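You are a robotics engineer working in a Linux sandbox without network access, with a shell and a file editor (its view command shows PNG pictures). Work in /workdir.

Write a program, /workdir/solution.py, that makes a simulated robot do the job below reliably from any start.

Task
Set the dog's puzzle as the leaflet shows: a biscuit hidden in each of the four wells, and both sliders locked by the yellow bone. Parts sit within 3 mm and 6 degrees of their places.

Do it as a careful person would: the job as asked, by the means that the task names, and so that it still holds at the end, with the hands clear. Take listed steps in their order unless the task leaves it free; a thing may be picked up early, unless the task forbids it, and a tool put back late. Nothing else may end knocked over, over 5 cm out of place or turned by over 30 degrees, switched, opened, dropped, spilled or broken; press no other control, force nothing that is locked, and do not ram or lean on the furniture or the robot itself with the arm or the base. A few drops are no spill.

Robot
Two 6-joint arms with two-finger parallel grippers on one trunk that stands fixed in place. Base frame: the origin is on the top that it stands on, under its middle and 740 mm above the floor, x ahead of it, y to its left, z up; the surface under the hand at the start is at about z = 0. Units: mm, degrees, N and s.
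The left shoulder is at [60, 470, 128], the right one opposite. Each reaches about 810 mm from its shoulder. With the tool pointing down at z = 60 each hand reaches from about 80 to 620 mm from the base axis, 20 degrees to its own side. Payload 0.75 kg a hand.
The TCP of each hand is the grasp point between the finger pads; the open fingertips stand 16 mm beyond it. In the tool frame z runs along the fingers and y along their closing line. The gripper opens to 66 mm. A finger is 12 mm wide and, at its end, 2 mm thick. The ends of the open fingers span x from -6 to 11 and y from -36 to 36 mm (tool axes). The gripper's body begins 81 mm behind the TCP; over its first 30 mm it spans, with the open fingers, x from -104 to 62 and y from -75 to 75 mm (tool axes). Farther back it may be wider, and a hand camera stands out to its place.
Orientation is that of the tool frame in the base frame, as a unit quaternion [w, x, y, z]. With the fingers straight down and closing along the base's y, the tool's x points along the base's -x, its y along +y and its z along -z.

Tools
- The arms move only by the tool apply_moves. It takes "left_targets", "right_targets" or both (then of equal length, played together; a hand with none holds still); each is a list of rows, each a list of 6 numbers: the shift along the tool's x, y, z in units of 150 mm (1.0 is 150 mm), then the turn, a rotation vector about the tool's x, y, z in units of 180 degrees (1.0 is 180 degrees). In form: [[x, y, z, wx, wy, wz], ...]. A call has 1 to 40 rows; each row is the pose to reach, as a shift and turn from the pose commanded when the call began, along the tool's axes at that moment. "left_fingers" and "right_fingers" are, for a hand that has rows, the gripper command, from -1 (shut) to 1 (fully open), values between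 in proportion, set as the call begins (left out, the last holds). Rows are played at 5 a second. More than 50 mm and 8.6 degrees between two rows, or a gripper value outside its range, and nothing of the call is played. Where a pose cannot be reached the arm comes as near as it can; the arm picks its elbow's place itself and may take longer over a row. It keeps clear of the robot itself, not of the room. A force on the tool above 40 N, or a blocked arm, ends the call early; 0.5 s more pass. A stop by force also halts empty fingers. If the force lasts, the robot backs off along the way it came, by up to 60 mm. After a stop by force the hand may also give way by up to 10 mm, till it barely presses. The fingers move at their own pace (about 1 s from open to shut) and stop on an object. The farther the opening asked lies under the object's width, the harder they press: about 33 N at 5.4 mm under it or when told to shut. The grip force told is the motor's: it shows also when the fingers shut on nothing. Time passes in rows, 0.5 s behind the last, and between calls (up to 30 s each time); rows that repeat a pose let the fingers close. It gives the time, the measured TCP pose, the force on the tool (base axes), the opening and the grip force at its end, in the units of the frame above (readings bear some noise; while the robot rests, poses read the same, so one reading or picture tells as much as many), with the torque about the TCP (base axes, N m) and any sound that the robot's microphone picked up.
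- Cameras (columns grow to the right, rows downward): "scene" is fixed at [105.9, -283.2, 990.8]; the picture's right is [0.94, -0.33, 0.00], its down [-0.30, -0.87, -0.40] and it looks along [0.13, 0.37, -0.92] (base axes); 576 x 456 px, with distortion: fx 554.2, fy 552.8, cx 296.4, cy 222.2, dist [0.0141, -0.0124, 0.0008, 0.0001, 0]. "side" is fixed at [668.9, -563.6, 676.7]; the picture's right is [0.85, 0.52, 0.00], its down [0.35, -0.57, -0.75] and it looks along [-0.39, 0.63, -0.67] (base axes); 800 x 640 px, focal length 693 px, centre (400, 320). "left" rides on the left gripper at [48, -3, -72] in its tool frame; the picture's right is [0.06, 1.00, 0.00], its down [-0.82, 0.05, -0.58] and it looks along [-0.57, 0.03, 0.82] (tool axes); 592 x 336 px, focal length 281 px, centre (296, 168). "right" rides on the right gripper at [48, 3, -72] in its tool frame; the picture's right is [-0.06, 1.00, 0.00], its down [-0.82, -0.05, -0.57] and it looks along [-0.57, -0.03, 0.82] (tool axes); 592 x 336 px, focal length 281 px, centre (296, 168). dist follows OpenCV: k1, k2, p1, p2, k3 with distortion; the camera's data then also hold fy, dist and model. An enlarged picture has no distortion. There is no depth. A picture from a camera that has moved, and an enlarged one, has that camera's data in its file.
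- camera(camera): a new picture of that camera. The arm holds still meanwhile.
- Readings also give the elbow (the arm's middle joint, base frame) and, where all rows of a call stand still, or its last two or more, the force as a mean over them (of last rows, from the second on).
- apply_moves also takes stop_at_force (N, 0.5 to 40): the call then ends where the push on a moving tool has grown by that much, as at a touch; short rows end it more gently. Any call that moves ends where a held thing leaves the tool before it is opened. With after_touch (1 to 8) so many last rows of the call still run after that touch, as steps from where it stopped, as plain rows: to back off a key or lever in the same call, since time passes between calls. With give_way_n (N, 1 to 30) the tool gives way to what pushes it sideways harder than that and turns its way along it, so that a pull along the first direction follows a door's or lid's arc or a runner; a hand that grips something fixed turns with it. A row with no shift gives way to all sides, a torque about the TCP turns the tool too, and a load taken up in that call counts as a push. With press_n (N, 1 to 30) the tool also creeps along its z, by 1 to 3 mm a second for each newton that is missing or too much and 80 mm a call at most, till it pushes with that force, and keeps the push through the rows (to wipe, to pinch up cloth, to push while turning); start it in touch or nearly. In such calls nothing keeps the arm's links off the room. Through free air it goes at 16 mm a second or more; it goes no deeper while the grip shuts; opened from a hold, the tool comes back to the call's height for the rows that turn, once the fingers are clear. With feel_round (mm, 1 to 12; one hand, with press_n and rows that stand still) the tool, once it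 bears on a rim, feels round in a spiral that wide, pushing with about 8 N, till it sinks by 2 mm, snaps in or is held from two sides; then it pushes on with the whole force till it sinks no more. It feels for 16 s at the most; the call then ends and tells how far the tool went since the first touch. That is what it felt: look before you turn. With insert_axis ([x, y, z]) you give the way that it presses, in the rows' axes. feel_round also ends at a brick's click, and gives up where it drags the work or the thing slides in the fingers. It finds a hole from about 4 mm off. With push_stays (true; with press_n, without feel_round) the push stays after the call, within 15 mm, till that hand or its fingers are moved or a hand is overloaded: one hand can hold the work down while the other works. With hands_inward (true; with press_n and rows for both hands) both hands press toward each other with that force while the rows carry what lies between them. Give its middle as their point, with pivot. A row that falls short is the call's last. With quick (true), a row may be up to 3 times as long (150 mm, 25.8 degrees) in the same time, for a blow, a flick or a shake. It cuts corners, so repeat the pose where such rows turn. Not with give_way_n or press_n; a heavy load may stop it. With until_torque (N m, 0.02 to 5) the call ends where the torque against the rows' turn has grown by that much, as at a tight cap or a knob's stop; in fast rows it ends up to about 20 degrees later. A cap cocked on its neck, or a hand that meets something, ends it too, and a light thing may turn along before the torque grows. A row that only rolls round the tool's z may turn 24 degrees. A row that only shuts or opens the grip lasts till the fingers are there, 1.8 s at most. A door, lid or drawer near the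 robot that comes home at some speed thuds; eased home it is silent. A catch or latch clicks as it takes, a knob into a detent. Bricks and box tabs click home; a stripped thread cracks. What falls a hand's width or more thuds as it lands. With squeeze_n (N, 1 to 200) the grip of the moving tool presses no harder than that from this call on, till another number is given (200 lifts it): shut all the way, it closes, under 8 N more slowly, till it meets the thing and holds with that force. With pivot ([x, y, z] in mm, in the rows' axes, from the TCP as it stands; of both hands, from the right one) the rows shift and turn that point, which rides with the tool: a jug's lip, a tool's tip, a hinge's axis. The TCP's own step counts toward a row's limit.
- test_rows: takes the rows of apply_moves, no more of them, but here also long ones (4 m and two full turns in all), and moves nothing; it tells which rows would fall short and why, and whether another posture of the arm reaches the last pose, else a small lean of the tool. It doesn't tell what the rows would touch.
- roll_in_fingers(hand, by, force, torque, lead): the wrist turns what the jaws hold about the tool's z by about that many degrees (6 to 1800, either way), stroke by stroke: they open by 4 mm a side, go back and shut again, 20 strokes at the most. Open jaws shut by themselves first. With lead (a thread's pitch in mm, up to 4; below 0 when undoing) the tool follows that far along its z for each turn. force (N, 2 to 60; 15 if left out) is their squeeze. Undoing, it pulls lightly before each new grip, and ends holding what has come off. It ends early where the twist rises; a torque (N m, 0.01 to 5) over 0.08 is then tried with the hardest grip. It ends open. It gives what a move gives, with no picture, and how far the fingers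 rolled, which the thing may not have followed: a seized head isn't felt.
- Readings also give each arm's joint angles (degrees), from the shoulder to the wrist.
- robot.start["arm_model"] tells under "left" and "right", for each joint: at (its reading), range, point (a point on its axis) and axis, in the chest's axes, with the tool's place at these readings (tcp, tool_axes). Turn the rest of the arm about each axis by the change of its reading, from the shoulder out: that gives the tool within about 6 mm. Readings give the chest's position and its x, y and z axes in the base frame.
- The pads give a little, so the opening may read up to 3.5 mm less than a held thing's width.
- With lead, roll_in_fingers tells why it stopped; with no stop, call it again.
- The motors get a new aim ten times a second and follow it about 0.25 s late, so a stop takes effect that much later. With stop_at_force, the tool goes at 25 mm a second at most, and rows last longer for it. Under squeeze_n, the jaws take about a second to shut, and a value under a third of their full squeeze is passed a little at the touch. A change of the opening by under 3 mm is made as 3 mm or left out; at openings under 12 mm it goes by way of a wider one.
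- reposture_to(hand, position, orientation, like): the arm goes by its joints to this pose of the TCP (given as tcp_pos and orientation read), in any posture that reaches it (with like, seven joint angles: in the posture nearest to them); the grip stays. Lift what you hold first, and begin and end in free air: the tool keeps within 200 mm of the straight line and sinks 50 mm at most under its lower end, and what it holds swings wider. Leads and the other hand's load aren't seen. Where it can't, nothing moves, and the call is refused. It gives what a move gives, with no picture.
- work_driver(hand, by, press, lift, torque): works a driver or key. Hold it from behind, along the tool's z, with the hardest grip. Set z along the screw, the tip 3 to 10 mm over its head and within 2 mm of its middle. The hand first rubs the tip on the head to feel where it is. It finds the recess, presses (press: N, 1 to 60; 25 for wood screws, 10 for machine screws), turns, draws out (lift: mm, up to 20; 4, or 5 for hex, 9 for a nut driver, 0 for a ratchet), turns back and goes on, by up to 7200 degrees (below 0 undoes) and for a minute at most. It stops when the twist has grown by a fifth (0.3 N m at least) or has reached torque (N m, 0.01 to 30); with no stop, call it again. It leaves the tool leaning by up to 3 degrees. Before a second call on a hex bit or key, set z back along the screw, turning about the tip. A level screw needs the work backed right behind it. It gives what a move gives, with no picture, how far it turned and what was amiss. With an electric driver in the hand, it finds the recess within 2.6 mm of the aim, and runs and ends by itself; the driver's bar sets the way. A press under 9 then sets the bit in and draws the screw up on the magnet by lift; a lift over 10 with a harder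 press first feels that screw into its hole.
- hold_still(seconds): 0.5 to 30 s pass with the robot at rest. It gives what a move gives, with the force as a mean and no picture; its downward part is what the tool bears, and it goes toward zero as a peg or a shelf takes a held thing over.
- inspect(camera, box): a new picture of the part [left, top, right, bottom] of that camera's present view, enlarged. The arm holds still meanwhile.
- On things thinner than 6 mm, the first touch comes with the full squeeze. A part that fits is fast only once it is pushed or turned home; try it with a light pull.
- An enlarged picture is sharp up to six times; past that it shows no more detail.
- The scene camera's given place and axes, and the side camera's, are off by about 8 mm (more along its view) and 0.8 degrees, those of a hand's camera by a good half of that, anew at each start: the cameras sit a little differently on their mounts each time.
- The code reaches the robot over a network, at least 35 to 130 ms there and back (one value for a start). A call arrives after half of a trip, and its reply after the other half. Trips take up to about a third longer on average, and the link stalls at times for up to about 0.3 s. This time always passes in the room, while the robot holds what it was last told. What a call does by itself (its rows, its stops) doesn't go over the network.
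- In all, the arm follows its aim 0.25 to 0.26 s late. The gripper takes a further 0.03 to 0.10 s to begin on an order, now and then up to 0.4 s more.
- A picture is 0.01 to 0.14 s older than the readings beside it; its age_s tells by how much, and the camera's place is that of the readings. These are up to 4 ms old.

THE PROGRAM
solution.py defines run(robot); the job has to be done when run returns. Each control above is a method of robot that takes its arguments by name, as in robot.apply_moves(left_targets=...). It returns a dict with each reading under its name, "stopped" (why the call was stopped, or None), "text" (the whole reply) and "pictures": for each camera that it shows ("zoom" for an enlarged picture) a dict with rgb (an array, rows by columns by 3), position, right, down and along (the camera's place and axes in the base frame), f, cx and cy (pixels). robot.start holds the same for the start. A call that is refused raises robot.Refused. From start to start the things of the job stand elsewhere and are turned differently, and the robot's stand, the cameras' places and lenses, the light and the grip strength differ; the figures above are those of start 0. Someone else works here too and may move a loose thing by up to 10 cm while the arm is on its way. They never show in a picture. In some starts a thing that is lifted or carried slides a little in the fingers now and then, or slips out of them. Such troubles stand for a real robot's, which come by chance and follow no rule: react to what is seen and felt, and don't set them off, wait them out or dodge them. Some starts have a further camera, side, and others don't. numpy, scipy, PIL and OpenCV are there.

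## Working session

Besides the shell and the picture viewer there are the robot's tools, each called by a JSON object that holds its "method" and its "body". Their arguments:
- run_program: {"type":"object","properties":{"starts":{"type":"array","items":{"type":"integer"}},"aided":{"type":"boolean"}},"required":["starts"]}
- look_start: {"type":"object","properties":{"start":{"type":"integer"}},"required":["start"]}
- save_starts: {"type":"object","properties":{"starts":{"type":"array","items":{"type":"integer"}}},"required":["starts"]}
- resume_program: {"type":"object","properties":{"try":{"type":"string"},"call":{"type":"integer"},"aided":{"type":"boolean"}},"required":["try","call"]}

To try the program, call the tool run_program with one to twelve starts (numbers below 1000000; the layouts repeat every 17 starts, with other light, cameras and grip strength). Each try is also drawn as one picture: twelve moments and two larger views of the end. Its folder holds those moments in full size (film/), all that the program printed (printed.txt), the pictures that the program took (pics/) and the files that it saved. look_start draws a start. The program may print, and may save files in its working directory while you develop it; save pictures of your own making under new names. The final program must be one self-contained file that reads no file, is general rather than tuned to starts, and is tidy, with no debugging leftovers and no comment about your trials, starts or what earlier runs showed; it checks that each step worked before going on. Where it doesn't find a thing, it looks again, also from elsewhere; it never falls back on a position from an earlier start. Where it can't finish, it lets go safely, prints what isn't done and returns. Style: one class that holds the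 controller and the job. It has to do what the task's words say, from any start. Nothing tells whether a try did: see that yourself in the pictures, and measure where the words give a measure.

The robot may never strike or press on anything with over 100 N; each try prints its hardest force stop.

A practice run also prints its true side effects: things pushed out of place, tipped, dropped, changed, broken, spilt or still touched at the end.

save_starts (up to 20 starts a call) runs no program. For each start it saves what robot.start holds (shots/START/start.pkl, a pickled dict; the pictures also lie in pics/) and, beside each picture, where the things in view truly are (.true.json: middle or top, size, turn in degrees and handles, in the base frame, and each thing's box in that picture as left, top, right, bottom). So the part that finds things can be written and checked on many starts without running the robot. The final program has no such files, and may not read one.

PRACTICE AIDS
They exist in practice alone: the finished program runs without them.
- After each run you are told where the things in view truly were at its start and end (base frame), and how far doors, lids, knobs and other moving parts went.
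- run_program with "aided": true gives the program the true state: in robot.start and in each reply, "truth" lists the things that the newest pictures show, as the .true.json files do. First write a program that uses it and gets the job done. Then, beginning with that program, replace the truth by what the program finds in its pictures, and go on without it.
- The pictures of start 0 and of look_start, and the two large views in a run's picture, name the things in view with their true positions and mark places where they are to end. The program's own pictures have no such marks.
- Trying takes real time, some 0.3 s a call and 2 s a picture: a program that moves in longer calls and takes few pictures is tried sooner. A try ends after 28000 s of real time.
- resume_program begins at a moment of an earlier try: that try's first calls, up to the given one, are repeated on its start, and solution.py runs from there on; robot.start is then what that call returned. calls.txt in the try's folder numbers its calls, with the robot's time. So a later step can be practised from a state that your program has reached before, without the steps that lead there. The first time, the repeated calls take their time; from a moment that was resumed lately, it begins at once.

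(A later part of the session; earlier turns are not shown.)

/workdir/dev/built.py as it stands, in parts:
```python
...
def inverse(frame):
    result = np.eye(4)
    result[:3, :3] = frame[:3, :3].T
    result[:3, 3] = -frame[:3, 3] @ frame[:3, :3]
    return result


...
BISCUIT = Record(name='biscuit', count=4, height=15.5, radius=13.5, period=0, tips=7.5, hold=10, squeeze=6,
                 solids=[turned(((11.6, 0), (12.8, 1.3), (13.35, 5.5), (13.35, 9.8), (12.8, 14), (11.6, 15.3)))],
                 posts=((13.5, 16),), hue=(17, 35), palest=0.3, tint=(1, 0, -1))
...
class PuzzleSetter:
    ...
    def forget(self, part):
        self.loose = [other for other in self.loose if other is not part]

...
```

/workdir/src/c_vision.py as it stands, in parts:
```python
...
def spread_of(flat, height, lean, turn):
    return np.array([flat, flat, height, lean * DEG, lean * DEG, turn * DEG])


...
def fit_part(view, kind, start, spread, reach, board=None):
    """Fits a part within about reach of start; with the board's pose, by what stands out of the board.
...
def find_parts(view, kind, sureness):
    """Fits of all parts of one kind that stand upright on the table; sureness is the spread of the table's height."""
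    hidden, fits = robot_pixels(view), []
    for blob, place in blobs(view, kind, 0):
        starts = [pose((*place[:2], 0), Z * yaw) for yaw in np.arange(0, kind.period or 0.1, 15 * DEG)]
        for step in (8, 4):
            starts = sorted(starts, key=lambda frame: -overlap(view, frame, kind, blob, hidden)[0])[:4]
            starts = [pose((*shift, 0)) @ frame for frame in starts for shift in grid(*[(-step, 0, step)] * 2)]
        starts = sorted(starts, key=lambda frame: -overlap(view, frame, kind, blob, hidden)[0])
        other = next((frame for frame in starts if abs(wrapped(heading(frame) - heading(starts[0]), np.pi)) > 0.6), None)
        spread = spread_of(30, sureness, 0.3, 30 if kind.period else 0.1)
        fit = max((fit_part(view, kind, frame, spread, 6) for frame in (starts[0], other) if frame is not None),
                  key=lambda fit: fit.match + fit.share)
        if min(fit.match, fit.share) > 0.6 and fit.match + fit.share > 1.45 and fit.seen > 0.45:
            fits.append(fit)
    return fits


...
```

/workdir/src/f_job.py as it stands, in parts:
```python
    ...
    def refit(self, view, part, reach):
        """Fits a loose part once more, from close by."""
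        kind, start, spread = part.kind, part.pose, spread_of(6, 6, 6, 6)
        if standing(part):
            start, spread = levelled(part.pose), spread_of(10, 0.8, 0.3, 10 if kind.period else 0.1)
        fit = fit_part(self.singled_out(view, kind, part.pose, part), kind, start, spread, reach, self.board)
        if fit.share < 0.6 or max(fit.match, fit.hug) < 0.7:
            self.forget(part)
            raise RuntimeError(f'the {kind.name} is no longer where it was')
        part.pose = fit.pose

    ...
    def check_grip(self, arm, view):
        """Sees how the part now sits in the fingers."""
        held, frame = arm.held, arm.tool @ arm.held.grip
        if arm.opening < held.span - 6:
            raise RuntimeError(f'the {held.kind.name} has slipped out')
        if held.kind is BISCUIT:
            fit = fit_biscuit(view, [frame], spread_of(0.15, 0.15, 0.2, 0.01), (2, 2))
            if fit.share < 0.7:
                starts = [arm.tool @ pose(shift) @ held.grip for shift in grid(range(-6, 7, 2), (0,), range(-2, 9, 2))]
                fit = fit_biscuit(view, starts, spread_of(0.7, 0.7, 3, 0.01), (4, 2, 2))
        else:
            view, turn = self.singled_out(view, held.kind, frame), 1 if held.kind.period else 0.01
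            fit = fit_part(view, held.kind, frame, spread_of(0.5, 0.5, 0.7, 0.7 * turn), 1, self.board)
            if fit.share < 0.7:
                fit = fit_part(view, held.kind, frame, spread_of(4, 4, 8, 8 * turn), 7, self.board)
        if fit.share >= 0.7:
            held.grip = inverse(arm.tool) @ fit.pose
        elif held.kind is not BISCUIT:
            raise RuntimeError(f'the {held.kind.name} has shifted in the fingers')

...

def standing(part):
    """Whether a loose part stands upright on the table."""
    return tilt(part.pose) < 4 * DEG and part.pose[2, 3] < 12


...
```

```bash
cd /workdir && cat dev/debug.py && cat dev/summ.py && ls dev runs | head -150
```

```text
import pickle, traceback, time, functools
_LOG=[]; _CALLS=[0]; _T=[0]; _TRUTH=[None]
def _f(v,n=1): return '['+' '.join(f'{x:.{n}f}' for x in np.ravel(v))+']'
def _show(d): return _f(np.r_[d[:3],d[3:]/DEG])
def _say(*a):
    _TXT.append(f'{_CALLS[0]:4d} {_T[0]:6.1f} '+' '.join(str(x) for x in a))
_TXT=[]
class _Proxy:
    def __init__(s,r): s._r=r; s.start=r.start; s.Refused=r.Refused; _TRUTH[0]=r.start.get('truth')
    def __getattr__(s,n):
        def call(**k):
            _CALLS[0]+=1; r=getattr(s._r,n)(**k); _T[0]=r.get('t',_T[0])
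            if r.get('pictures') and r.get('truth'): _TRUTH[0]=r['truth']
            if r.get('stopped'): _say('STOPPED',r['stopped'],'|',r['text'][:600].replace('\n',' / '))
            return r
        return call
def _wrap(name,after=None,before=None):
    old=getattr(PuzzleSetter,name)
    def new(s,*a,**k):
        if before: before(s,*a,**k)
        try: r=old(s,*a,**k)
        except RuntimeError as e:
            if not hasattr(e,'said'): e.said=1; _say('SETBACK in',name,':',e)
            raise
        if after: after(s,r,*a,**k)
        return r
    setattr(PuzzleSetter,name,new)
def _trace(s,arm,goal,tag,way=None):
    at=s.load_on_board(arm); _say('   ',tag,'at',_f(at[:3,3]-goal[:3,3]),'rot',_f(rotation_vector(at[:3,:3]@goal[:3,:3].T)/DEG),'way',None if way is None else _f(way),'lead',_f((arm.aim-arm.joints)/DEG))
PuzzleSetter.trace=_trace
def _keep(s,view,arm):
    _LOG.append(dict(call=_CALLS[0],side=arm.side,frame=view.frame,tool=arm.tool,opening=arm.opening,table=arm.table,board=s.board,held=arm.held and (arm.held.kind.name,arm.held.grip),placed=[(p.kind.name,p.pose) for p in s.placed],loose=[(p.kind.name,p.pose) for p in s.loose]))
_wrap('look',_keep)
_wrap('plan',lambda s,p,*a:_say('PLAN',p.part.kind.name,p.arm.side,_f(p.part.pose[:2,3],0),'->',_f((p.place.rest if p.place else p.spot)[:2,3],0),'RELAY'*(p.place is None),'yaw %.0f lean %.0f cost %.1f'%(p.yaw/DEG,p.lean/DEG,p.cost)))
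_wrap('pick',lambda s,r,p:_say('  picked span',p.arm.opening,'grip err',_show(difference(inverse(grip_pose(p.part.kind,p.yaw,p.lean)),p.arm.held.grip))))
_S=[0]
_wrap('settle',lambda s,r,arm,tool,flat,h,point=FINGERTIP*Z:_say('    settle',r,_CALLS[0]-_S[0],'calls miss',_f(transform(arm.tool,point)-transform(tool,point)),_f(rotation_vector(arm.tool[:3,:3]@tool[:3,:3].T)/DEG)),lambda *a,**k:_S.__setitem__(0,_CALLS[0]))
_wrap('glide',lambda s,r,arm,tool,pace=25,force=None:force is None and _say('      glide',pace,'miss',_f(transform(arm.tool,FINGERTIP*Z)-transform(tool,FINGERTIP*Z)),'stretch %.2f'%stretch(arm,tool)))
_G=[0]
_wrap('check_grip',lambda s,r,arm,view:arm.held and _say('    grip change',_show(difference(_G[0],arm.held.grip)),arm.opening),lambda s,arm,view:_G.__setitem__(0,arm.held.grip))
_B=[0]
_wrap('track_board',lambda s,r,*a,**k:_say('    board',r,_show(difference(_B[0],s.board))),lambda s,*a,**k:_B.__setitem__(0,levelled(s.board)))
_wrap('calibrate',lambda s,r:[_say('CAL',a.side,_f(a.errors[:6]/DEG),_show(a.errors[6:])) for a in s.arms])
_wrap('survey',lambda s,r,**k:_say('SURVEY board',s.board is not None and _f([*s.board[:2,3],heading(s.board)/DEG]),'leaflet',s.leaflet and _f([*s.leaflet.pose[:2,3],heading(s.leaflet.pose)/DEG,s.leaflet.score]),[p.kind.name[:2]+_f(p.pose[:2,3],0) for p in s.loose]))
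_wrap('travel',lambda s,r,arm,tool,pace=36:_say('      travel',pace,'miss',_f(transform(arm.tool,FINGERTIP*Z)-transform(tool,FINGERTIP*Z)),'low %.0f stretch %.2f'%(s.lowest(arm,arm.tool),stretch(arm,tool))))
def _true_on_board(kind,frame):
    T=_TRUTH[0] or []
    T=T['things'] if isinstance(T,dict) else T
    b=[t for t in T if 'board' in t['name']]
    if not b: return None
    B=pose((*b[0]['centre'][:2],0),Z*b[0]['yaw']*DEG)
    c=[(transform(inverse(B),t['centre'])-frame[:3,3]-Z*t['size'][2]/2,t) for t in T if kind.name.split()[0] in t['name']]
    if not c: return None
    d,t=min(c,key=lambda e:np.linalg.norm(e[0])); return _f(d)+' tilt %s yaw %.0f'%(t['tilt'],wrapped((t['yaw']-b[0]['yaw'])*DEG,kind.period or 0.01)/DEG)
PuzzleSetter.trace2=lambda s,kind,frame,fit,at:_say('  INSPECT',kind.name,'share %.2f n %d hug %.2f afloat %d'%(fit.share,fit.count,getattr(fit,'hug',0),getattr(fit,'afloat',0)),_show(difference(frame,at)),'true',_true_on_board(kind,frame))
for _n in ('take_step','free_hands','align','insert','bring','carry','push','inspect','set_down','lower_biscuit'):
    if hasattr(PuzzleSetter,_n): _wrap(_n)
_fp=fit_part
def fit_part(view,kind,start,spread,reach,board=None):
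    f=_fp(view,kind,start,spread,reach,board)
    if spread[0]<30 and spread[0]!=8 and spread[2]!=0.3: _say('      fit',kind.name,'share %.2f n %d match %.2f seen %.2f'%(f.share,f.count,f.match,f.seen),_show(difference(start,f.pose)))
    return f
_fbi=fit_biscuit
def fit_biscuit(view,starts,spread,reaches):
    f=_fbi(view,starts,spread,reaches); _say('      fitbis',len(starts),'share %.2f n %d'%(f.share,f.count)); return f
_fs=find_stray
def find_stray(view,kind,board):
    f=_fs(view,kind,board); _say('NOTE stray',kind.name,f and (_f(f.pose[:3,3]),'tilt %.0f share %.2f match %.2f hug %.2f'%(tilt(f.pose)/DEG,f.share,f.match,f.hug)),'true',_true_on_board(kind,inverse(board)@f.pose) if f else ''); return f
_fb=fit_board
def fit_board(view,start,spread,reaches):
    f=_fb(view,start,spread,reaches)
    if spread[0]<30: _say('      boardfit share %.2f n %d'%(f.share,f.count),_show(np.sqrt(np.diag(f.doubt))))
    return f
_run=run
def run(robot):
    t=time.process_time()
    proxy=_Proxy(robot)
    try: _run(proxy)
    except Exception: print(traceback.format_exc()[-1500:])
    if _TRUTH[0]:
        proxy.camera(camera='scene')
        want=[(SLIDER,(-SLIDER_X,CHANNEL_Y)),(SLIDER,(SLIDER_X,CHANNEL_Y)),(BONE,(0,CHANNEL_Y)),(ROUND_COVER,ROUND_AT),(SQUARE_COVER,SQUARE_AT)]
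        _say('FINAL',' | '.join(k.name[:2]+str(_true_on_board(k,pose((*a,FLOOR)))) for k,a in want))
    _say('END cpu %.0f'%(time.process_time()-t)); print(_TXT[-1])
    open('trace.txt','w').write('\n'.join(_TXT)+'\n'); pickle.dump(_LOG,open('looks.pkl','wb'))
import sys,glob,re
for d in sorted(glob.glob(f'/workdir/runs/{sys.argv[1]}_start*'),key=lambda d:int(d.split('start')[-1])):
    if len(sys.argv)>2 and d.split('start')[-1] not in sys.argv[2:]: continue
    L=open(d+'/trace.txt').read().splitlines(); print('==',d.split('/')[-1],L[-1])
    for l in L:
        keep=any(k in l for k in ('SETBACK','STOPPED','FINAL','RELAY','NOTE'))
        if 'grip change' in l:
            v=[float(x) for x in re.search(r'\[(.*)\]',l).group(1).split()]
            keep=max(map(abs,v[:3]))>1.8 or max(map(abs,v[3:]))>3
        if 'PLAN' in l: cur=l.split('PLAN')[1][:28]
        if keep: print(l[:260],'<'+cur+'>' if 'FINAL' not in l and 'cur' in dir() else '')
dev:
an1.py
an2.py
an3.py
an4.py
an5.py
an6.py
an7.py
b005.pkl
built.py
cams.pkl
colors.py
crop.py
crop2.py
debug.py
explib.py
fingfit.py
geom.pkl
geomfit.py
kin.py
lib.py
ov.py
partfit.py
rect.py
summ.py
t_bis.py
t_bis2.py
t_board005.py
t_hold.py
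t_hue.py
t_insp.py
t_kin.py
t_leaf0.py
t_mount.py
t_mount2.py
t_mount3.py
t_pick.py
t_seat.py
t_stub.py
t_survey.py

runs:
002_start12
003_start0
003_start15
004_start12
005_start12
005_start15
005_start3
005_start5
005_start8
006_start12
007_start12
008_start0
009_start0
009_start1
009_start2
010_start0
010_start1
010_start2
011_start0
012_start1
012_start2
012_start3
012_start4
012_start5
012_start6
013_start1
013_start2
013_start3
013_start4
013_start5
013_start6
014_start1
014_start10
014_start11
014_start12
014_start13
014_start14
014_start15
014_start16
014_start2
014_start7
014_start8
014_start9
015_start15
015_start17
015_start18
015_start19
015_start20
015_start21
015_start22
015_start23
015_start24
015_start25
015_start26
015_start27
```

```bash
cd /workdir && cp -r src src_v3 && python3 - <<'E'
import re
p='src/f_job.py'; s=open(p).read()
s=s.replace("""        if fit.share < 0.6 or max(fit.match, fit.hug) < 0.7:
            self.forget(part)""","""        if not convincing(fit, 0.6):
            self.forget(part)""")
s=s.replace("""            if fit.share < 0.7:
                fit = fit_part(view, held.kind, frame, spread_of(4, 4, 8, 8 * turn), 7, self.board)
        if fit.share >= 0.7:
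            held.grip = inverse(arm.tool) @ fit.pose
        elif held.kind is not BISCUIT:
            raise RuntimeError(f'the {held.kind.name} has shifted in the fingers')
""","""            if fit.share < 0.7:
                fit = fit_part(view, held.kind, frame, spread_of(4, 4, 8, 8 * turn), 7, self.board)
            if not convincing(fit, 0.7):
                raise RuntimeError(f'the {held.kind.name} has shifted in the fingers')
        if fit.share >= 0.7 or held.kind is not BISCUIT:
            held.grip = inverse(arm.tool) @ fit.pose
""")
s=s.replace('''def standing(part):''','''def convincing(fit, share):
    """Whether a part's fit lies on enough edges, or else covers the part's colour closely."""
    return fit.share >= share and max(fit.match, fit.hug) > 0.7 or fit.share > 0.35 and fit.match > 0.86


def standing(part):''')
open(p,'w').write(s)
p='src/c_vision.py'; s=open(p).read()
s=s.replace("fit.seen > 0.45:","fit.seen > 0.35:")
open(p,'w').write(s)
E
python3 build.py dev/debug.py
```

```text
1658 lines
```

{"method": "run_program", "body": {"starts": [23,28,29,30,31,32,33,34,35,36,37,38], "aided": true}}

```text
start 23: the program ran to its end; ended at 524 s after 364 calls; force stops 0; side effects: none; picture: runs/016_start23/film.png
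truly, at the start (base frame, mm): dog puzzle board middle [235.0, -42.0, 21.0], turned 28.0 degrees; dog biscuit middle [186.0, 129.0, 8.0], turned -64.0 degrees; dog biscuit middle [148.0, 283.0, 8.0], turned -57.0 degrees; dog biscuit middle [322.0, 209.0, 8.0], turned 60.0 degrees; dog biscuit middle [291.0, 309.0, 8.0], turned 67.0 degrees; blue slider middle [438.0, 224.0, 18.0], turned 110.0 degrees; blue slider middle [304.0, -372.0, 18.0], turned 136.0 degrees; yellow bone block middle [493.0, -245.0, 17.0], turned 25.0 degrees; red round cover middle [210.0, -317.0, 26.0], turned -109.0 degrees; green square cover middle [359.0, 300.0, 20.0], turned -30.0 degrees; leaflet middle [640.0, 60.0, 133.0], turned -96.0 degrees
truly, at the end (base frame, mm): dog puzzle board middle [234.0, -43.0, 21.0], turned 29.0 degrees; dog biscuit middle [167.0, -28.0, 17.0], turned -82.0 degrees; dog biscuit middle [206.0, -104.0, 17.0], turned 160.0 degrees; dog biscuit middle [303.0, -52.0, 17.0], turned 43.0 degrees; dog biscuit middle [262.0, 23.0, 17.0], turned -75.0 degrees; blue slider middle [303.0, -51.0, 47.0], turned 29.0 degrees; blue slider middle [205.0, -105.0, 47.0], turned -151.0 degrees; yellow bone block middle [253.0, -78.0, 46.0], turned -151.0 degrees; red round cover middle [166.0, -28.0, 55.0], turned 54.0 degrees; green square cover middle [258.0, 24.0, 49.0], turned -151.0 degrees
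the biscuit is no longer where it was
 364  523.8 END cpu 20

start 28: the program ran to its end; ended at 489 s after 352 calls; force stops 0; side effects: none; picture: runs/016_start28/film.png
truly, at the start (base frame, mm): dog puzzle board middle [285.0, 14.0, 21.0], turned -120.0 degrees; dog biscuit middle [85.0, 170.0, 8.0], turned 136.0 degrees; dog biscuit middle [193.0, 369.0, 8.0], turned -57.0 degrees; dog biscuit middle [194.0, 233.0, 8.0], turned -75.0 degrees; dog biscuit middle [116.0, 240.0, 8.0], turned -156.0 degrees; blue slider middle [340.0, 221.0, 18.0], turned -79.0 degrees; blue slider middle [387.0, -339.0, 18.0], turned 51.0 degrees; yellow bone block middle [253.0, -234.0, 17.0], turned 140.0 degrees; red round cover middle [392.0, -176.0, 26.0], turned 95.0 degrees; green square cover middle [361.0, 305.0, 20.0], turned 160.0 degrees; leaflet middle [562.0, 11.0, 133.0], turned -87.0 degrees
truly, at the end (base frame, mm): dog puzzle board middle [284.0, 14.0, 21.0], turned -119.0 degrees; dog biscuit middle [348.0, 36.0, 17.0], turned 167.0 degrees; dog biscuit middle [300.0, -54.0, 17.0], turned 155.0 degrees; dog biscuit middle [221.0, -16.0, 17.0], turned -75.0 degrees; dog biscuit middle [276.0, 79.0, 17.0], turned -105.0 degrees; blue slider middle [277.0, 82.0, 47.0], turned -119.0 degrees; blue slider middle [222.0, -16.0, 47.0], turned 61.0 degrees; yellow bone block middle [249.0, 32.0, 46.0], turned -119.0 degrees; red round cover middle [349.0, 36.0, 55.0], turned 110.0 degrees; green square cover middle [298.0, -54.0, 49.0], turned 61.0 degrees
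 352  489.0 END cpu 16

start 29: the program ran to its end; ended at 484 s after 351 calls; force stops 0; side effects: none; picture: runs/016_start29/film.png
truly, at the start (base frame, mm): dog puzzle board middle [295.0, 9.0, 21.0], turned -174.0 degrees; dog biscuit middle [180.0, 155.0, 8.0], turned -140.0 degrees; dog biscuit middle [254.0, 338.0, 8.0], turned -41.0 degrees; dog biscuit middle [251.0, 205.0, 8.0], turned -80.0 degrees; dog biscuit middle [289.0, 280.0, 8.0], turned 64.0 degrees; blue slider middle [505.0, 149.0, 18.0], turned -60.0 degrees; blue slider middle [253.0, -388.0, 18.0], turned -45.0 degrees; yellow bone block middle [286.0, -164.0, 17.0], turned 7.0 degrees; red round cover middle [485.0, -65.0, 26.0], turned 178.0 degrees; green square cover middle [416.0, 348.0, 20.0], turned -142.0 degrees; leaflet middle [673.0, -35.0, 133.0], turned -88.0 degrees
truly, at the end (base frame, mm): dog puzzle board middle [291.0, 7.0, 21.0], turned -173.0 degrees; dog biscuit middle [232.0, 39.0, 17.0], turned 107.0 degrees; dog biscuit middle [246.0, -44.0, 17.0], turned -97.0 degrees; dog biscuit middle [350.0, -31.0, 17.0], turned -69.0 degrees; dog biscuit middle [342.0, 52.0, 17.0], turned 38.0 degrees; blue slider middle [342.0, 53.0, 47.0], turned 7.0 degrees; blue slider middle [231.0, 40.0, 47.0], turned 7.0 degrees; yellow bone block middle [287.0, 46.0, 46.0], turned -173.0 degrees; red round cover middle [348.0, -32.0, 55.0], turned -174.0 degrees; green square cover middle [245.0, -45.0, 49.0], turned -173.0 degrees
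the slider needs another grip
 351  484.1 END cpu 16

start 30: the program ran to its end; ended at 556 s after 394 calls; force stops 0; side effects: none; picture: runs/016_start30/film.png
truly, at the start (base frame, mm): dog puzzle board middle [331.0, -130.0, 21.0], turned -94.0 degrees; dog biscuit middle [212.0, 79.0, 8.0], turned -113.0 degrees; dog biscuit middle [144.0, 50.0, 8.0], turned 153.0 degrees; dog biscuit middle [166.0, -25.0, 8.0], turned 37.0 degrees; dog biscuit middle [250.0, 286.0, 8.0], turned -1.0 degrees; blue slider middle [498.0, 14.0, 18.0], turned 82.0 degrees; blue slider middle [367.0, -310.0, 18.0], turned -156.0 degrees; yellow bone block middle [250.0, -350.0, 17.0], turned 14.0 degrees; red round cover middle [501.0, -265.0, 26.0], turned -178.0 degrees; green square cover middle [365.0, 98.0, 20.0], turned 153.0 degrees; leaflet middle [658.0, -146.0, 133.0], turned -88.0 degrees
truly, at the end (base frame, mm): dog puzzle board middle [330.0, -133.0, 21.0], turned -95.0 degrees; dog biscuit middle [295.0, -74.0, 17.0], turned 163.0 degrees; dog biscuit middle [382.0, -83.0, 17.0], turned 128.0 degrees; dog biscuit middle [371.0, -188.0, 17.0], turned 19.0 degrees; dog biscuit middle [286.0, -183.0, 17.0], turned -141.0 degrees; blue slider middle [284.0, -185.0, 47.0], turned 85.0 degrees; blue slider middle [296.0, -73.0, 47.0], turned 85.0 degrees; yellow bone block middle [290.0, -130.0, 46.0], turned 85.0 degrees; red round cover middle [380.0, -85.0, 55.0], turned -152.0 degrees; green square cover middle [371.0, -189.0, 49.0], turned 176.0 degrees
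 394  555.4 END cpu 18

start 31: the program ran to its end; ended at 560 s after 392 calls; force stops 0; side effects: none; picture: runs/016_start31/film.png
truly, at the start (base frame, mm): dog puzzle board middle [198.0, -43.0, 21.0], turned -68.0 degrees; dog biscuit middle [391.0, -233.0, 8.0], turned 11.0 degrees; dog biscuit middle [299.0, -287.0, 8.0], turned -135.0 degrees; dog biscuit middle [233.0, -246.0, 8.0], turned -146.0 degrees; dog biscuit middle [181.0, -260.0, 8.0], turned 92.0 degrees; blue slider middle [16.0, -127.0, 18.0], turned -115.0 degrees; blue slider middle [145.0, 278.0, 18.0], turned 90.0 degrees; yellow bone block middle [276.0, 218.0, 17.0], turned 164.0 degrees; red round cover middle [21.0, 234.0, 26.0], turned -73.0 degrees; green square cover middle [111.0, -249.0, 20.0], turned -113.0 degrees
truly, at the end (base frame, mm): dog puzzle board middle [197.0, -42.0, 21.0], turned -69.0 degrees; dog biscuit middle [219.0, 23.0, 17.0], turned 20.0 degrees; dog biscuit middle [256.0, -74.0, 17.0], turned -99.0 degrees; dog biscuit middle [179.0, -109.0, 17.0], turned -39.0 degrees; dog biscuit middle [140.0, -5.0, 17.0], turned -22.0 degrees; blue slider middle [139.0, -4.0, 47.0], turned -69.0 degrees; blue slider middle [179.0, -109.0, 47.0], turned 111.0 degrees; yellow bone block middle [160.0, -55.0, 46.0], turned 111.0 degrees; red round cover middle [221.0, 25.0, 55.0], turned 98.0 degrees; green square cover middle [258.0, -74.0, 49.0], turned -159.0 degrees
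 392  560.0 END cpu 19

start 32: the program ran to its end; ended at 555 s after 394 calls; force stops 0; side effects: none; picture: runs/016_start32/film.png
truly, at the start (base frame, mm): dog puzzle board middle [246.0, 54.0, 21.0], turned -36.0 degrees; dog biscuit middle [222.0, -210.0, 8.0], turned -140.0 degrees; dog biscuit middle [162.0, -281.0, 8.0], turned 70.0 degrees; dog biscuit middle [191.0, -144.0, 8.0], turned 51.0 degrees; dog biscuit middle [58.0, -171.0, 8.0], turned 90.0 degrees; blue slider middle [-30.0, -194.0, 18.0], turned 163.0 degrees; blue slider middle [46.0, 226.0, 18.0], turned 39.0 degrees; yellow bone block middle [261.0, 304.0, 17.0], turned -119.0 degrees; red round cover middle [151.0, 267.0, 26.0], turned 142.0 degrees; green square cover middle [358.0, -135.0, 20.0], turned -100.0 degrees
truly, at the end (base frame, mm): dog puzzle board middle [244.0, 55.0, 21.0], turned -36.0 degrees; dog biscuit middle [312.0, 60.0, 17.0], turned 68.0 degrees; blue slider middle [266.0, -10.0, 47.0], turned 144.0 degrees; blue slider middle [176.0, 56.0, 47.0], turned -36.0 degrees; yellow bone block middle [220.0, 24.0, 46.0], turned 143.0 degrees; red round cover middle [229.0, 123.0, 55.0], turned 165.0 degrees; green square cover middle [313.0, 60.0, 49.0], turned -126.0 degrees
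the biscuit is no longer where it was
the square cover is no longer where it was
 394  555.4 END cpu 24

start 33: the program ran to its end; ended at 586 s after 388 calls; force stops 0; side effects: none; picture: runs/016_start33/film.png
truly, at the start (base frame, mm): dog puzzle board middle [387.0, 234.0, 21.0], turned -40.0 degrees; dog biscuit middle [320.0, 28.0, 8.0], turned 47.0 degrees; dog biscuit middle [383.0, -62.0, 8.0], turned 52.0 degrees; dog biscuit middle [165.0, -92.0, 8.0], turned 159.0 degrees; dog biscuit middle [7.0, -116.0, 8.0], turned 15.0 degrees; blue slider middle [79.0, -105.0, 18.0], turned -135.0 degrees; blue slider middle [128.0, 210.0, 18.0], turned -107.0 degrees; yellow bone block middle [11.0, 284.0, 17.0], turned 123.0 degrees; red round cover middle [232.0, 29.0, 26.0], turned 85.0 degrees; green square cover middle [1.0, -221.0, 20.0], turned 117.0 degrees
truly, at the end (base frame, mm): dog puzzle board middle [384.0, 236.0, 21.0], turned -39.0 degrees; dog biscuit middle [373.0, 304.0, 17.0], turned 84.0 degrees; dog biscuit middle [316.0, 239.0, 17.0], turned -22.0 degrees; dog biscuit middle [399.0, 170.0, 17.0], turned 102.0 degrees; dog biscuit middle [455.0, 237.0, 17.0], turned 35.0 degrees; blue slider middle [403.0, 170.0, 47.0], turned 141.0 degrees; blue slider middle [316.0, 241.0, 47.0], turned -39.0 degrees; yellow bone block middle [360.0, 206.0, 46.0], turned 141.0 degrees; red round cover middle [373.0, 305.0, 55.0], turned 121.0 degrees; green square cover middle [454.0, 239.0, 49.0], turned -129.0 degrees
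 388  585.4 END cpu 21

start 34: the program ran to its end; ended at 512 s after 374 calls; force stops 0; side effects: none; picture: runs/016_start34/film.png
truly, at the start (base frame, mm): dog puzzle board middle [356.0, 23.0, 21.0], turned -84.0 degrees; dog biscuit middle [188.0, 38.0, 8.0], turned -76.0 degrees; dog biscuit middle [165.0, 224.0, 8.0], turned 82.0 degrees; dog biscuit middle [162.0, 106.0, 8.0], turned 42.0 degrees; dog biscuit middle [262.0, 236.0, 8.0], turned 154.0 degrees; blue slider middle [369.0, 213.0, 18.0], turned 172.0 degrees; blue slider middle [378.0, -181.0, 18.0], turned -9.0 degrees; yellow bone block middle [193.0, -121.0, 17.0], turned 39.0 degrees; red round cover middle [471.0, -257.0, 26.0], turned 173.0 degrees; green square cover middle [506.0, 126.0, 20.0], turned -180.0 degrees; leaflet middle [645.0, 67.0, 133.0], turned -90.0 degrees
truly, at the end (base frame, mm): dog puzzle board middle [350.0, 16.0, 21.0], turned -83.0 degrees; dog biscuit middle [394.0, 72.0, 17.0], turned -54.0 degrees; dog biscuit middle [305.0, 68.0, 17.0], turned -130.0 degrees; dog biscuit middle [317.0, -42.0, 17.0], turned -25.0 degrees; dog biscuit middle [400.0, -29.0, 17.0], turned 143.0 degrees; blue slider middle [305.0, 67.0, 47.0], turned 97.0 degrees; blue slider middle [317.0, -44.0, 47.0], turned 97.0 degrees; yellow bone block middle [311.0, 11.0, 46.0], turned 96.0 degrees; red round cover middle [389.0, 73.0, 55.0], turned -164.0 degrees; green square cover middle [401.0, -29.0, 49.0], turned -173.0 degrees
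 374  512.1 END cpu 17

start 35: the program ran to its end; ended at 545 s after 369 calls; force stops 0; side effects: none; picture: runs/016_start35/film.png
truly, at the start (base frame, mm): dog puzzle board middle [352.0, 49.0, 21.0], turned 12.0 degrees; dog biscuit middle [307.0, -190.0, 8.0], turned 6.0 degrees; dog biscuit middle [252.0, -252.0, 8.0], turned -2.0 degrees; dog biscuit middle [-2.0, -146.0, 8.0], turned 12.0 degrees; dog biscuit middle [4.0, -205.0, 8.0], turned 139.0 degrees; blue slider middle [108.0, -156.0, 18.0], turned 151.0 degrees; blue slider middle [82.0, 304.0, 18.0], turned 2.0 degrees; yellow bone block middle [198.0, 274.0, 17.0], turned 86.0 degrees; red round cover middle [151.0, 90.0, 26.0], turned 155.0 degrees; green square cover middle [378.0, -196.0, 20.0], turned -8.0 degrees
truly, at the end (base frame, mm): dog puzzle board middle [352.0, 50.0, 21.0], turned 11.0 degrees; dog biscuit middle [291.0, 84.0, 17.0], turned 28.0 degrees; dog biscuit middle [413.0, 21.0, 17.0], turned 43.0 degrees; dog biscuit middle [397.0, 106.0, 17.0], turned -107.0 degrees; dog biscuit middle [306.0, 0.0, 17.0], turned 134.0 degrees; blue slider middle [414.0, 22.0, 47.0], turned -169.0 degrees; blue slider middle [304.0, 0.0, 47.0], turned -169.0 degrees; yellow bone block middle [359.0, 10.0, 46.0], turned 11.0 degrees; red round cover middle [291.0, 86.0, 55.0], turned -179.0 degrees; green square cover middle [394.0, 104.0, 49.0], turned 11.0 degrees
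the biscuit is no longer where it was
 369  544.9 END cpu 20

start 36: the program ran to its end; ended at 569 s after 393 calls; force stops 0; side effects: none; picture: runs/016_start36/film.png
truly, at the start (base frame, mm): dog puzzle board middle [350.0, 9.0, 21.0], turned 170.0 degrees; dog biscuit middle [374.0, -197.0, 8.0], turned -108.0 degrees; dog biscuit middle [214.0, -271.0, 8.0], turned 128.0 degrees; dog biscuit middle [157.0, -223.0, 8.0], turned 46.0 degrees; dog biscuit middle [4.0, -251.0, 8.0], turned 93.0 degrees; blue slider middle [47.0, -135.0, 18.0], turned -99.0 degrees; blue slider middle [-5.0, 225.0, 18.0], turned -141.0 degrees; yellow bone block middle [352.0, 239.0, 17.0], turned -126.0 degrees; red round cover middle [135.0, -29.0, 26.0], turned 115.0 degrees; green square cover middle [219.0, -164.0, 20.0], turned 78.0 degrees
truly, at the end (base frame, mm): dog puzzle board middle [343.0, 12.0, 21.0], turned 172.0 degrees; dog biscuit middle [388.0, -43.0, 17.0], turned -83.0 degrees; dog biscuit middle [286.0, -27.0, 17.0], turned 132.0 degrees; dog biscuit middle [405.0, 42.0, 17.0], turned 66.0 degrees; dog biscuit middle [293.0, 57.0, 17.0], turned 65.0 degrees; blue slider middle [294.0, 60.0, 47.0], turned 172.0 degrees; blue slider middle [404.0, 43.0, 47.0], turned -8.0 degrees; yellow bone block middle [348.0, 52.0, 46.0], turned -8.0 degrees; red round cover middle [387.0, -42.0, 55.0], turned 91.0 degrees; green square cover middle [284.0, -27.0, 49.0], turned 82.0 degrees
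 393  568.5 END cpu 18

start 37: the program ran to its end; ended at 510 s after 378 calls; force stops 0; side effects: none; picture: runs/016_start37/film.png
truly, at the start (base frame, mm): dog puzzle board middle [193.0, 9.0, 21.0], turned 164.0 degrees; dog biscuit middle [121.0, 205.0, 8.0], turned 95.0 degrees; dog biscuit middle [125.0, 264.0, 8.0], turned -52.0 degrees; dog biscuit middle [229.0, 206.0, 8.0], turned 66.0 degrees; dog biscuit middle [208.0, 302.0, 8.0], turned 133.0 degrees; blue slider middle [306.0, 243.0, 18.0], turned 1.0 degrees; blue slider middle [251.0, -254.0, 18.0], turned -129.0 degrees; yellow bone block middle [284.0, -352.0, 17.0], turned 164.0 degrees; red round cover middle [405.0, -160.0, 26.0], turned 14.0 degrees; green square cover middle [347.0, 386.0, 20.0], turned 133.0 degrees; leaflet middle [563.0, 181.0, 133.0], turned -71.0 degrees
truly, at the end (base frame, mm): dog puzzle board middle [194.0, 11.0, 21.0], turned 163.0 degrees; dog biscuit middle [130.0, -19.0, 17.0], turned 65.0 degrees; dog biscuit middle [153.0, 64.0, 17.0], turned -130.0 degrees; dog biscuit middle [259.0, 34.0, 17.0], turned 5.0 degrees; dog biscuit middle [230.0, -48.0, 17.0], turned 118.0 degrees; blue slider middle [259.0, 32.0, 47.0], turned -17.0 degrees; blue slider middle [152.0, 66.0, 47.0], turned 163.0 degrees; yellow bone block middle [205.0, 48.0, 46.0], turned 163.0 degrees; red round cover middle [230.0, -48.0, 55.0], turned 27.0 degrees; green square cover middle [130.0, -17.0, 49.0], turned 73.0 degrees
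the biscuit is no longer where it was
 378  509.7 END cpu 20

start 38: the program ran to its end; ended at 530 s after 374 calls; force stops 0; side effects: none; picture: runs/016_start38/film.png
truly, at the start (base frame, mm): dog puzzle board middle [213.0, -97.0, 21.0], turned -180.0 degrees; dog biscuit middle [355.0, 61.0, 8.0], turned 12.0 degrees; dog biscuit middle [285.0, 185.0, 8.0], turned 50.0 degrees; dog biscuit middle [432.0, 24.0, 8.0], turned -33.0 degrees; dog biscuit middle [388.0, 210.0, 8.0], turned -165.0 degrees; blue slider middle [463.0, 124.0, 18.0], turned -3.0 degrees; blue slider middle [340.0, -245.0, 18.0], turned 166.0 degrees; yellow bone block middle [132.0, -323.0, 17.0], turned -28.0 degrees; red round cover middle [242.0, -277.0, 26.0], turned 33.0 degrees; green square cover middle [316.0, 308.0, 20.0], turned -15.0 degrees; leaflet middle [631.0, -97.0, 133.0], turned -90.0 degrees
truly, at the end (base frame, mm): dog puzzle board middle [212.0, -95.0, 21.0], turned -180.0 degrees; dog biscuit middle [157.0, -57.0, 17.0], turned 2.0 degrees; blue slider middle [156.0, -56.0, 47.0], turned 0.0 degrees; blue slider middle [268.0, -55.0, 47.0], turned -180.0 degrees; yellow bone block middle [211.0, -56.0, 46.0], turned 0.0 degrees; red round cover middle [264.0, -142.0, 55.0], turned -42.0 degrees; green square cover middle [160.0, -141.0, 49.0], turned 0.0 degrees
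 374  529.7 END cpu 17
```

```bash
cd /workdir && python3 dev/summ.py 016; grep -h INSPECT.biscuit runs/016_*/trace.txt | awk '{print}' | sed 's/.*INSPECT//' | head -60
```

```text
== 016_start23  364  523.8 END cpu 20
  33   66.2 SETBACK in pick : the biscuit is no longer where it was < biscuit left [149 287] -> [>
 364  523.8 FINAL sl[0.1 -0.2 0.5] tilt 0 yaw 0 | sl[1.0 -0.4 0.5] tilt 0 yaw 0 | bo[-0.4 0.2 0.0] tilt 0 yaw 0 | ro[-0.2 0.1 0.0] tilt 0 yaw -0 | sq[1.5 1.0 0.0] tilt 0 yaw 0 
== 016_start28  352  489.0 END cpu 16
 233  318.7     grip change [-0.5 0.4 2.2 1.2 -0.1 0.2] 19.2 < slider right [392 -343] -> >
 334  462.8     grip change [1.8 -0.1 0.9 2.0 -4.4 -1.2] 19.2 < square cover left [355 310]>
 344  477.6     grip change [1.1 4.0 -1.1 3.7 -0.8 0.2] 19.0 < square cover left [355 310]>
 352  489.0 FINAL sl[-0.6 0.9 0.5] tilt 0 yaw 0 | sl[0.8 0.3 0.5] tilt 0 yaw 0 | bo[1.2 0.7 0.0] tilt 0 yaw 0 | ro[1.2 0.2 0.0] tilt 0 yaw -0 | sq[0.7 -0.8 0.0] tilt 0 yaw 0 
== 016_start29  351  484.1 END cpu 16
 200  279.0 SETBACK in pick : the slider needs another grip < slider right [260 -397] -> >
 351  484.1 FINAL sl[-0.7 0.6 0.5] tilt 0 yaw 0 | sl[0.0 -0.1 0.5] tilt 0 yaw 0 | bo[-0.8 0.8 0.0] tilt 0 yaw 0 | ro[0.2 -0.3 0.0] tilt 0 yaw 0 | sq[-0.0 0.0 0.0] tilt 0 yaw 0 
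== 016_start30  394  555.4 END cpu 18
 127  176.9 PLAN biscuit left [254 293] -> [130 0] RELAY yaw 315 lean 0 cost 9.3 < biscuit left [254 293] -> [>
 299  428.6     grip change [-0.3 -0.1 -4.2 4.3 0.6 -0.5] 48.8 < bone right [250 -350] -> [0>
 376  525.9     grip change [-3.9 -1.6 2.4 -0.7 4.7 -1.5] 17.6 < square cover right [369 97]>
 394  555.4 FINAL sl[-1.3 0.9 0.5] tilt 0 yaw 0 | sl[0.3 -1.3 0.5] tilt 0 yaw 0 | bo[0.5 -0.1 -0.0] tilt 0 yaw 0 | ro[-0.2 -0.4 -0.0] tilt 0 yaw -0 | sq[0.2 -0.3 -0.0] tilt 0 yaw 1 
== 016_start31  392  560.0 END cpu 19
 262  355.4     grip change [2.0 -0.1 2.7 -0.5 0.6 -0.7] 17.8 < slider left [153 277] -> [5>
 305  427.7     grip change [1.2 -0.6 0.5 -1.2 -5.0 0.4] 11.9 < bone left [283 214] -> [0 ->
 392  560.0 FINAL sl[-0.8 -0.5 0.5] tilt 0 yaw 0 | sl[0.6 -0.8 0.5] tilt 0 yaw 0 | bo[-1.1 0.8 0.0] tilt 0 yaw 0 | ro[-1.9 0.4 0.0] tilt 0 yaw 0 | sq[-0.3 -0.5 0.0] tilt 0 yaw 0 
== 016_start32  394  555.4 END cpu 24
  59   95.2 SETBACK in pick : the biscuit is no longer where it was < biscuit right [220 -208] ->>
 148  217.9     grip change [-0.8 -1.0 1.8 4.3 -1.4 0.0] 25.5 < biscuit right [159 -279] ->>
 197  282.6     grip change [0.8 -1.6 0.8 -2.7 -4.6 -0.2] 19.0 < slider left [43 220] -> [-5>
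 355  496.1 SETBACK in pick : the square cover is no longer where it was < square cover right [352 -13>
 394  555.4 FINAL sl[-0.1 0.8 0.5] tilt 0 yaw 0 | sl[0.5 0.3 0.5] tilt 0 yaw 0 | bo[-1.2 0.8 0.0] tilt 0 yaw -1 | ro[-0.1 0.2 0.0] tilt 0 yaw -0 | sq[0.9 -1.4 0.0] tilt 0 yaw 0 
== 016_start33  388  585.4 END cpu 21
 122  170.2 PLAN biscuit right [15 -122] -> [150 0] RELAY yaw 135 lean 0 cost 9.3 < biscuit right [15 -122] -> >
 334  484.0 PLAN square cover right [9 -229] -> [170 0] RELAY yaw 315 lean 0 cost 8.2 < square cover right [9 -229]>
 388  585.4 FINAL sl[-0.5 1.1 0.5] tilt 0 yaw 0 | sl[0.8 0.7 0.5] tilt 0 yaw 0 | bo[0.2 1.6 0.0] tilt 0 yaw 0 | ro[0.0 0.7 0.0] tilt 0 yaw 0 | sq[0.5 0.4 0.0] tilt 0 yaw 0 
== 016_start34  374  512.1 END cpu 17
  44   84.4     grip change [-0.2 -0.1 -2.0 1.7 -0.8 0.0] 25.4 < biscuit left [163 225] -> [>
  70  115.3     grip change [-0.3 1.0 1.2 -3.2 -1.5 -0.0] 25.7 < biscuit left [190 39] -> [->
 278  378.3     grip change [0.8 -0.5 -6.2 -1.1 -0.2 0.4] 11.9 < bone right [199 -125] -> [0>
 354  484.4     grip change [5.0 -6.3 -1.5 -3.5 -3.5 3.5] 18.1 < square cover left [510 132]>
 359  490.1     grip change [-2.5 3.2 2.8 -1.6 0.5 -2.9] 18.1 < square cover left [510 132]>
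 366  500.3     grip change [4.6 -4.8 -3.0 -0.4 -2.8 1.1] 17.8 < square cover left [510 132]>
 374  512.1 FINAL sl[-0.6 1.6 0.5] tilt 0 yaw 0 | sl[0.0 -0.1 0.5] tilt 0 yaw 0 | bo[0.2 0.7 0.0] tilt 0 yaw -1 | ro[0.2 -0.3 0.0] tilt 0 yaw -0 | sq[-1.1 -0.9 0.0] tilt 0 yaw 0 
== 016_start35  369  544.9 END cpu 20
  98  145.7 SETBACK in pick : the biscuit is no longer where it was < biscuit right [256 -254] ->>
 118  175.2     grip change [-0.3 -0.1 0.3 0.7 -3.4 -0.0] 25.6 < biscuit right [289 -329] ->>
 369  544.9 FINAL sl[-1.2 0.1 0.5] tilt 0 yaw 0 | sl[0.0 0.7 0.5] tilt 0 yaw 0 | bo[-0.8 -0.6 0.0] tilt 0 yaw 0 | ro[-1.0 1.0 0.0] tilt 0 yaw 0 | sq[-0.5 -1.0 0.0] tilt 0 yaw 0 
== 016_start36  393  568.5 END cpu 18
 106  163.5     grip change [0.4 -2.2 -0.1 0.4 -0.7 -0.0] 25.2 < biscuit right [1 -253] -> [>
 166  237.2     grip change [-0.2 -0.2 0.4 3.2 -2.7 -0.0] 25.2 < biscuit right [158 -222] ->>
 393  568.5 FINAL sl[-0.6 0.8 0.5] tilt 0 yaw 0 | sl[-0.3 -0.7 0.5] tilt 0 yaw 0 | bo[0.6 -0.3 0.0] tilt 0 yaw 0 | ro[0.9 1.4 0.0] tilt 0 yaw -0 | sq[1.0 0.8 0.0] tilt 0 yaw 0 
== 016_start37  378  509.7 END cpu 20
  33   65.0 SETBACK in pick : the biscuit is no longer where it was < biscuit left [207 303] -> [>
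 378  509.7 FINAL sl[-0.5 0.9 0.5] tilt 0 yaw 0 | sl[0.7 -0.3 0.5] tilt 0 yaw 0 | bo[0.3 1.4 -0.0] tilt 0 yaw 0 | ro[0.3 -0.1 -0.0] tilt 0 yaw -0 | sq[1.0 -0.5 -0.0] tilt 0 yaw 0 
== 016_start38  374  529.7 END cpu 17
 374  529.7 FINAL sl[-0.5 0.0 0.5] tilt 0 yaw 0 | sl[0.5 1.0 0.5] tilt 0 yaw 0 | bo[1.0 1.0 0.0] tilt 0 yaw 0 | ro[0.0 1.0 0.0] tilt 0 yaw -0 | sq[0.0 0.0 0.0] tilt 0 yaw 0 
 biscuit share 0.85 n 34 hug 0.00 afloat 0 [2.8 -1.3 -0.0 -0.0 -0.0 0.0] true [3.7 -0.9 0.0] tilt 0 yaw 0
 biscuit share 1.00 n 40 hug 0.00 afloat 0 [-0.8 -1.5 0.0 -0.0 -0.0 0.0] true [-1.0 -0.8 0.0] tilt 0 yaw 0
 biscuit share 0.93 n 26 hug 0.00 afloat 0 [0.1 -1.9 0.0 -0.0 -0.0 0.0] true [0.3 0.1 0.0] tilt 0 yaw 0
 biscuit share 0.88 n 35 hug 0.00 afloat 0 [0.4 -0.6 0.0 0.0 0.0 0.0] true [0.4 0.2 0.0] tilt 0 yaw 0
 biscuit share 1.00 n 40 hug 0.00 afloat 0 [2.6 1.0 0.0 0.0 0.0 -0.0] true [2.3 0.1 0.0] tilt 0 yaw 0
 biscuit share 0.88 n 30 hug 0.00 afloat 0 [1.8 -0.3 0.0 0.0 0.0 -0.0] true [1.6 -0.9 0.0] tilt 0 yaw -0
 biscuit share 1.00 n 40 hug 0.00 afloat 0 [1.3 -0.7 0.0 -0.0 -0.0 -0.0] true [0.9 -1.6 0.0] tilt 0 yaw -0
 biscuit share 0.95 n 38 hug 0.00 afloat 0 [0.1 1.0 0.0 -0.0 0.0 0.0] true [-0.6 1.0 0.0] tilt 0 yaw 0
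 biscuit share 0.95 n 38 hug 0.00 afloat 0 [-0.3 1.0 0.0 0.0 0.0 -0.0] true [-0.4 0.0 0.0] tilt 0 yaw -0
 biscuit share 1.00 n 40 hug 0.00 afloat 0 [0.4 2.3 0.0 -0.0 0.0 -0.0] true [0.2 1.6 0.0] tilt 0 yaw -0
 biscuit share 0.97 n 39 hug 0.00 afloat 0 [-0.3 -0.1 0.0 0.0 0.0 -0.0] true [-0.0 -1.2 0.0] tilt 0 yaw -0
 biscuit share 0.97 n 39 hug 0.00 afloat 0 [-0.9 0.3 -0.0 -0.0 -0.0 -0.0] true [-0.5 -0.3 0.0] tilt 0 yaw -0
 biscuit share 1.00 n 40 hug 0.00 afloat 0 [0.3 0.5 0.0 0.0 -0.0 -0.0] true [-0.1 -0.3 0.0] tilt 0 yaw -0
 biscuit share 1.00 n 40 hug 0.00 afloat 0 [-1.3 2.6 -0.0 -0.0 -0.0 0.0] true [-1.5 2.4 0.0] tilt 0 yaw 0
 biscuit share 0.86 n 24 hug 0.00 afloat 0 [0.4 0.9 0.0 0.0 -0.0 0.0] true [0.2 0.0 0.0] tilt 0 yaw 0
 biscuit share 0.97 n 39 hug 0.00 afloat 0 [-1.4 0.6 0.0 0.0 0.0 0.0] true [-1.6 0.7 0.0] tilt 0 yaw -0
 biscuit share 0.97 n 39 hug 0.00 afloat 0 [-1.0 -2.2 0.0 0.0 0.0 0.0] true [0.1 -2.4 0.0] tilt 0 yaw -0
 biscuit share 0.95 n 38 hug 0.00 afloat 0 [0.3 -1.5 0.0 0.0 0.0 0.0] true [-0.1 -1.8 0.0] tilt 0 yaw -0
 biscuit share 0.97 n 39 hug 0.00 afloat 0 [0.1 0.1 0.0 -0.0 -0.0 0.0] true [0.4 -0.3 0.0] tilt 0 yaw 0
 biscuit share 1.00 n 40 hug 0.00 afloat 0 [-0.9 -1.2 0.0 -0.0 0.0 0.0] true [-0.0 -1.3 0.0] tilt 0 yaw -0
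 biscuit share 0.84 n 32 hug 0.00 afloat 0 [0.1 0.7 0.0 -0.0 0.0 0.0] true [0.5 0.3 0.0] tilt 0 yaw -0
 biscuit share 1.00 n 40 hug 0.00 afloat 0 [0.7 0.7 0.0 -0.0 0.0 -0.0] true [0.5 0.0 0.0] tilt 0 yaw 0
 biscuit share 1.00 n 40 hug 0.00 afloat 0 [-0.6 0.0 0.0 -0.0 0.0 -0.0] true [-0.5 -1.2 0.0] tilt 0 yaw 0
 biscuit share 0.81 n 30 hug 0.00 afloat 0 [1.0 -1.8 -0.0 -0.0 0.0 -0.0] true [0.8 -2.8 0.0] tilt 0 yaw 0
 biscuit share 0.97 n 39 hug 0.00 afloat 0 [-0.3 -0.1 0.0 0.0 -0.0 -0.0] true [-0.8 -0.2 0.0] tilt 0 yaw -0
 biscuit share 0.88 n 23 hug 0.00 afloat 0 [-2.6 -2.3 0.0 0.0 -0.0 0.0] true [-2.4 -1.6 0.0] tilt 0 yaw -0
 biscuit share 0.85 n 17 hug 0.00 afloat 0 [0.2 -1.4 0.0 -0.0 -0.0 0.0] true [0.1 -1.3 0.0] tilt 0 yaw -0
 biscuit share 1.00 n 40 hug 0.00 afloat 0 [1.9 -0.3 -0.0 0.0 0.0 0.0] true [1.8 -1.2 0.0] tilt 0 yaw 0
 biscuit share 1.00 n 40 hug 0.00 afloat 0 [0.4 -0.8 0.0 -0.0 0.0 0.0] true [-0.0 -0.4 0.0] tilt 0 yaw -0
 biscuit share 0.97 n 39 hug 0.00 afloat 0 [2.5 3.3 0.0 -0.0 -0.0 0.0] true [2.9 3.4 0.0] tilt 0 yaw -0
 biscuit share 0.92 n 24 hug 0.00 afloat 0 [-0.2 -0.0 0.0 -0.0 -0.0 0.0] true [-0.5 -1.0 0.0] tilt 0 yaw 0
 biscuit share 0.95 n 38 hug 0.00 afloat 0 [0.8 -1.0 -0.0 -0.0 0.0 0.0] true [0.9 -2.3 0.0] tilt 0 yaw -0
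 biscuit share 0.86 n 31 hug 0.00 afloat 0 [0.8 0.6 0.0 -0.0 0.0 -0.0] true [0.9 -0.5 0.0] tilt 0 yaw -0
 biscuit share 1.00 n 40 hug 0.00 afloat 0 [-0.1 0.3 0.0 -0.0 0.0 0.0] true [0.2 -1.2 0.0] tilt 0 yaw -0
 biscuit share 0.94 n 30 hug 0.00 afloat 0 [-0.4 0.5 0.0 -0.0 0.0 0.0] true [-0.9 -1.3 0.0] tilt 0 yaw 0
 biscuit share 1.00 n 40 hug 0.00 afloat 0 [4.4 1.1 0.1 -0.0 -0.0 -0.0] true [3.7 -0.6 0.0] tilt 0 yaw 0
 biscuit share 1.00 n 40 hug 0.00 afloat 0 [-0.8 0.2 0.0 -0.0 -0.0 -0.0] true [-0.3 0.7 0.0] tilt 0 yaw 0
 biscuit share 1.00 n 40 hug 0.00 afloat 0 [0.1 0.9 0.0 0.0 -0.0 0.0] true [1.1 0.9 0.0] tilt 0 yaw -0
 biscuit share 1.00 n 24 hug 0.00 afloat 0 [1.2 1.8 -0.0 0.0 -0.0 0.0] true [1.9 2.4 0.0] tilt 0 yaw -0
 biscuit share 0.93 n 26 hug 0.00 afloat 0 [-0.3 -0.2 0.0 0.0 -0.0 0.0] true [0.6 -0.1 0.0] tilt 0 yaw -0
 biscuit share 1.00 n 40 hug 0.00 afloat 0 [-1.3 1.0 0.0 -0.0 -0.0 -0.0] true [-1.5 0.4 0.0] tilt 0 yaw -0
 biscuit share 0.97 n 39 hug 0.00 afloat 0 [-0.4 -0.9 0.0 -0.0 0.0 0.0] true [-0.1 -1.9 0.0] tilt 0 yaw 0
 biscuit share 1.00 n 40 hug 0.00 afloat 0 [0.6 1.4 0.0 0.0 -0.0 -0.0] true [0.0 1.2 0.0] tilt 0 yaw 0
 biscuit share 0.97 n 39 hug 0.00 afloat 0 [0.8 0.7 0.0 0.0 0.0 0.0] true [0.4 -0.4 0.0] tilt 0 yaw 0
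 biscuit share 1.00 n 40 hug 0.00 afloat 0 [0.2 1.3 0.0 -0.0 0.0 -0.0] true [0.5 1.0 0.0] tilt 0 yaw -0
 biscuit share 0.96 n 27 hug 0.00 afloat 0 [-0.9 1.2 0.0 -0.0 -0.0 0.0] true [-0.5 0.0 0.0] tilt 0 yaw 0
 biscuit share 0.95 n 38 hug 0.00 afloat 0 [0.0 -0.8 -0.0 0.0 -0.0 -0.0] true [0.0 -1.0 0.0] tilt 0 yaw -0
 biscuit share 1.00 n 40 hug 0.00 afloat 0 [0.3 0.8 0.0 -0.0 0.0 0.0] true [0.0 0.0 0.0] tilt 0 yaw -0
```

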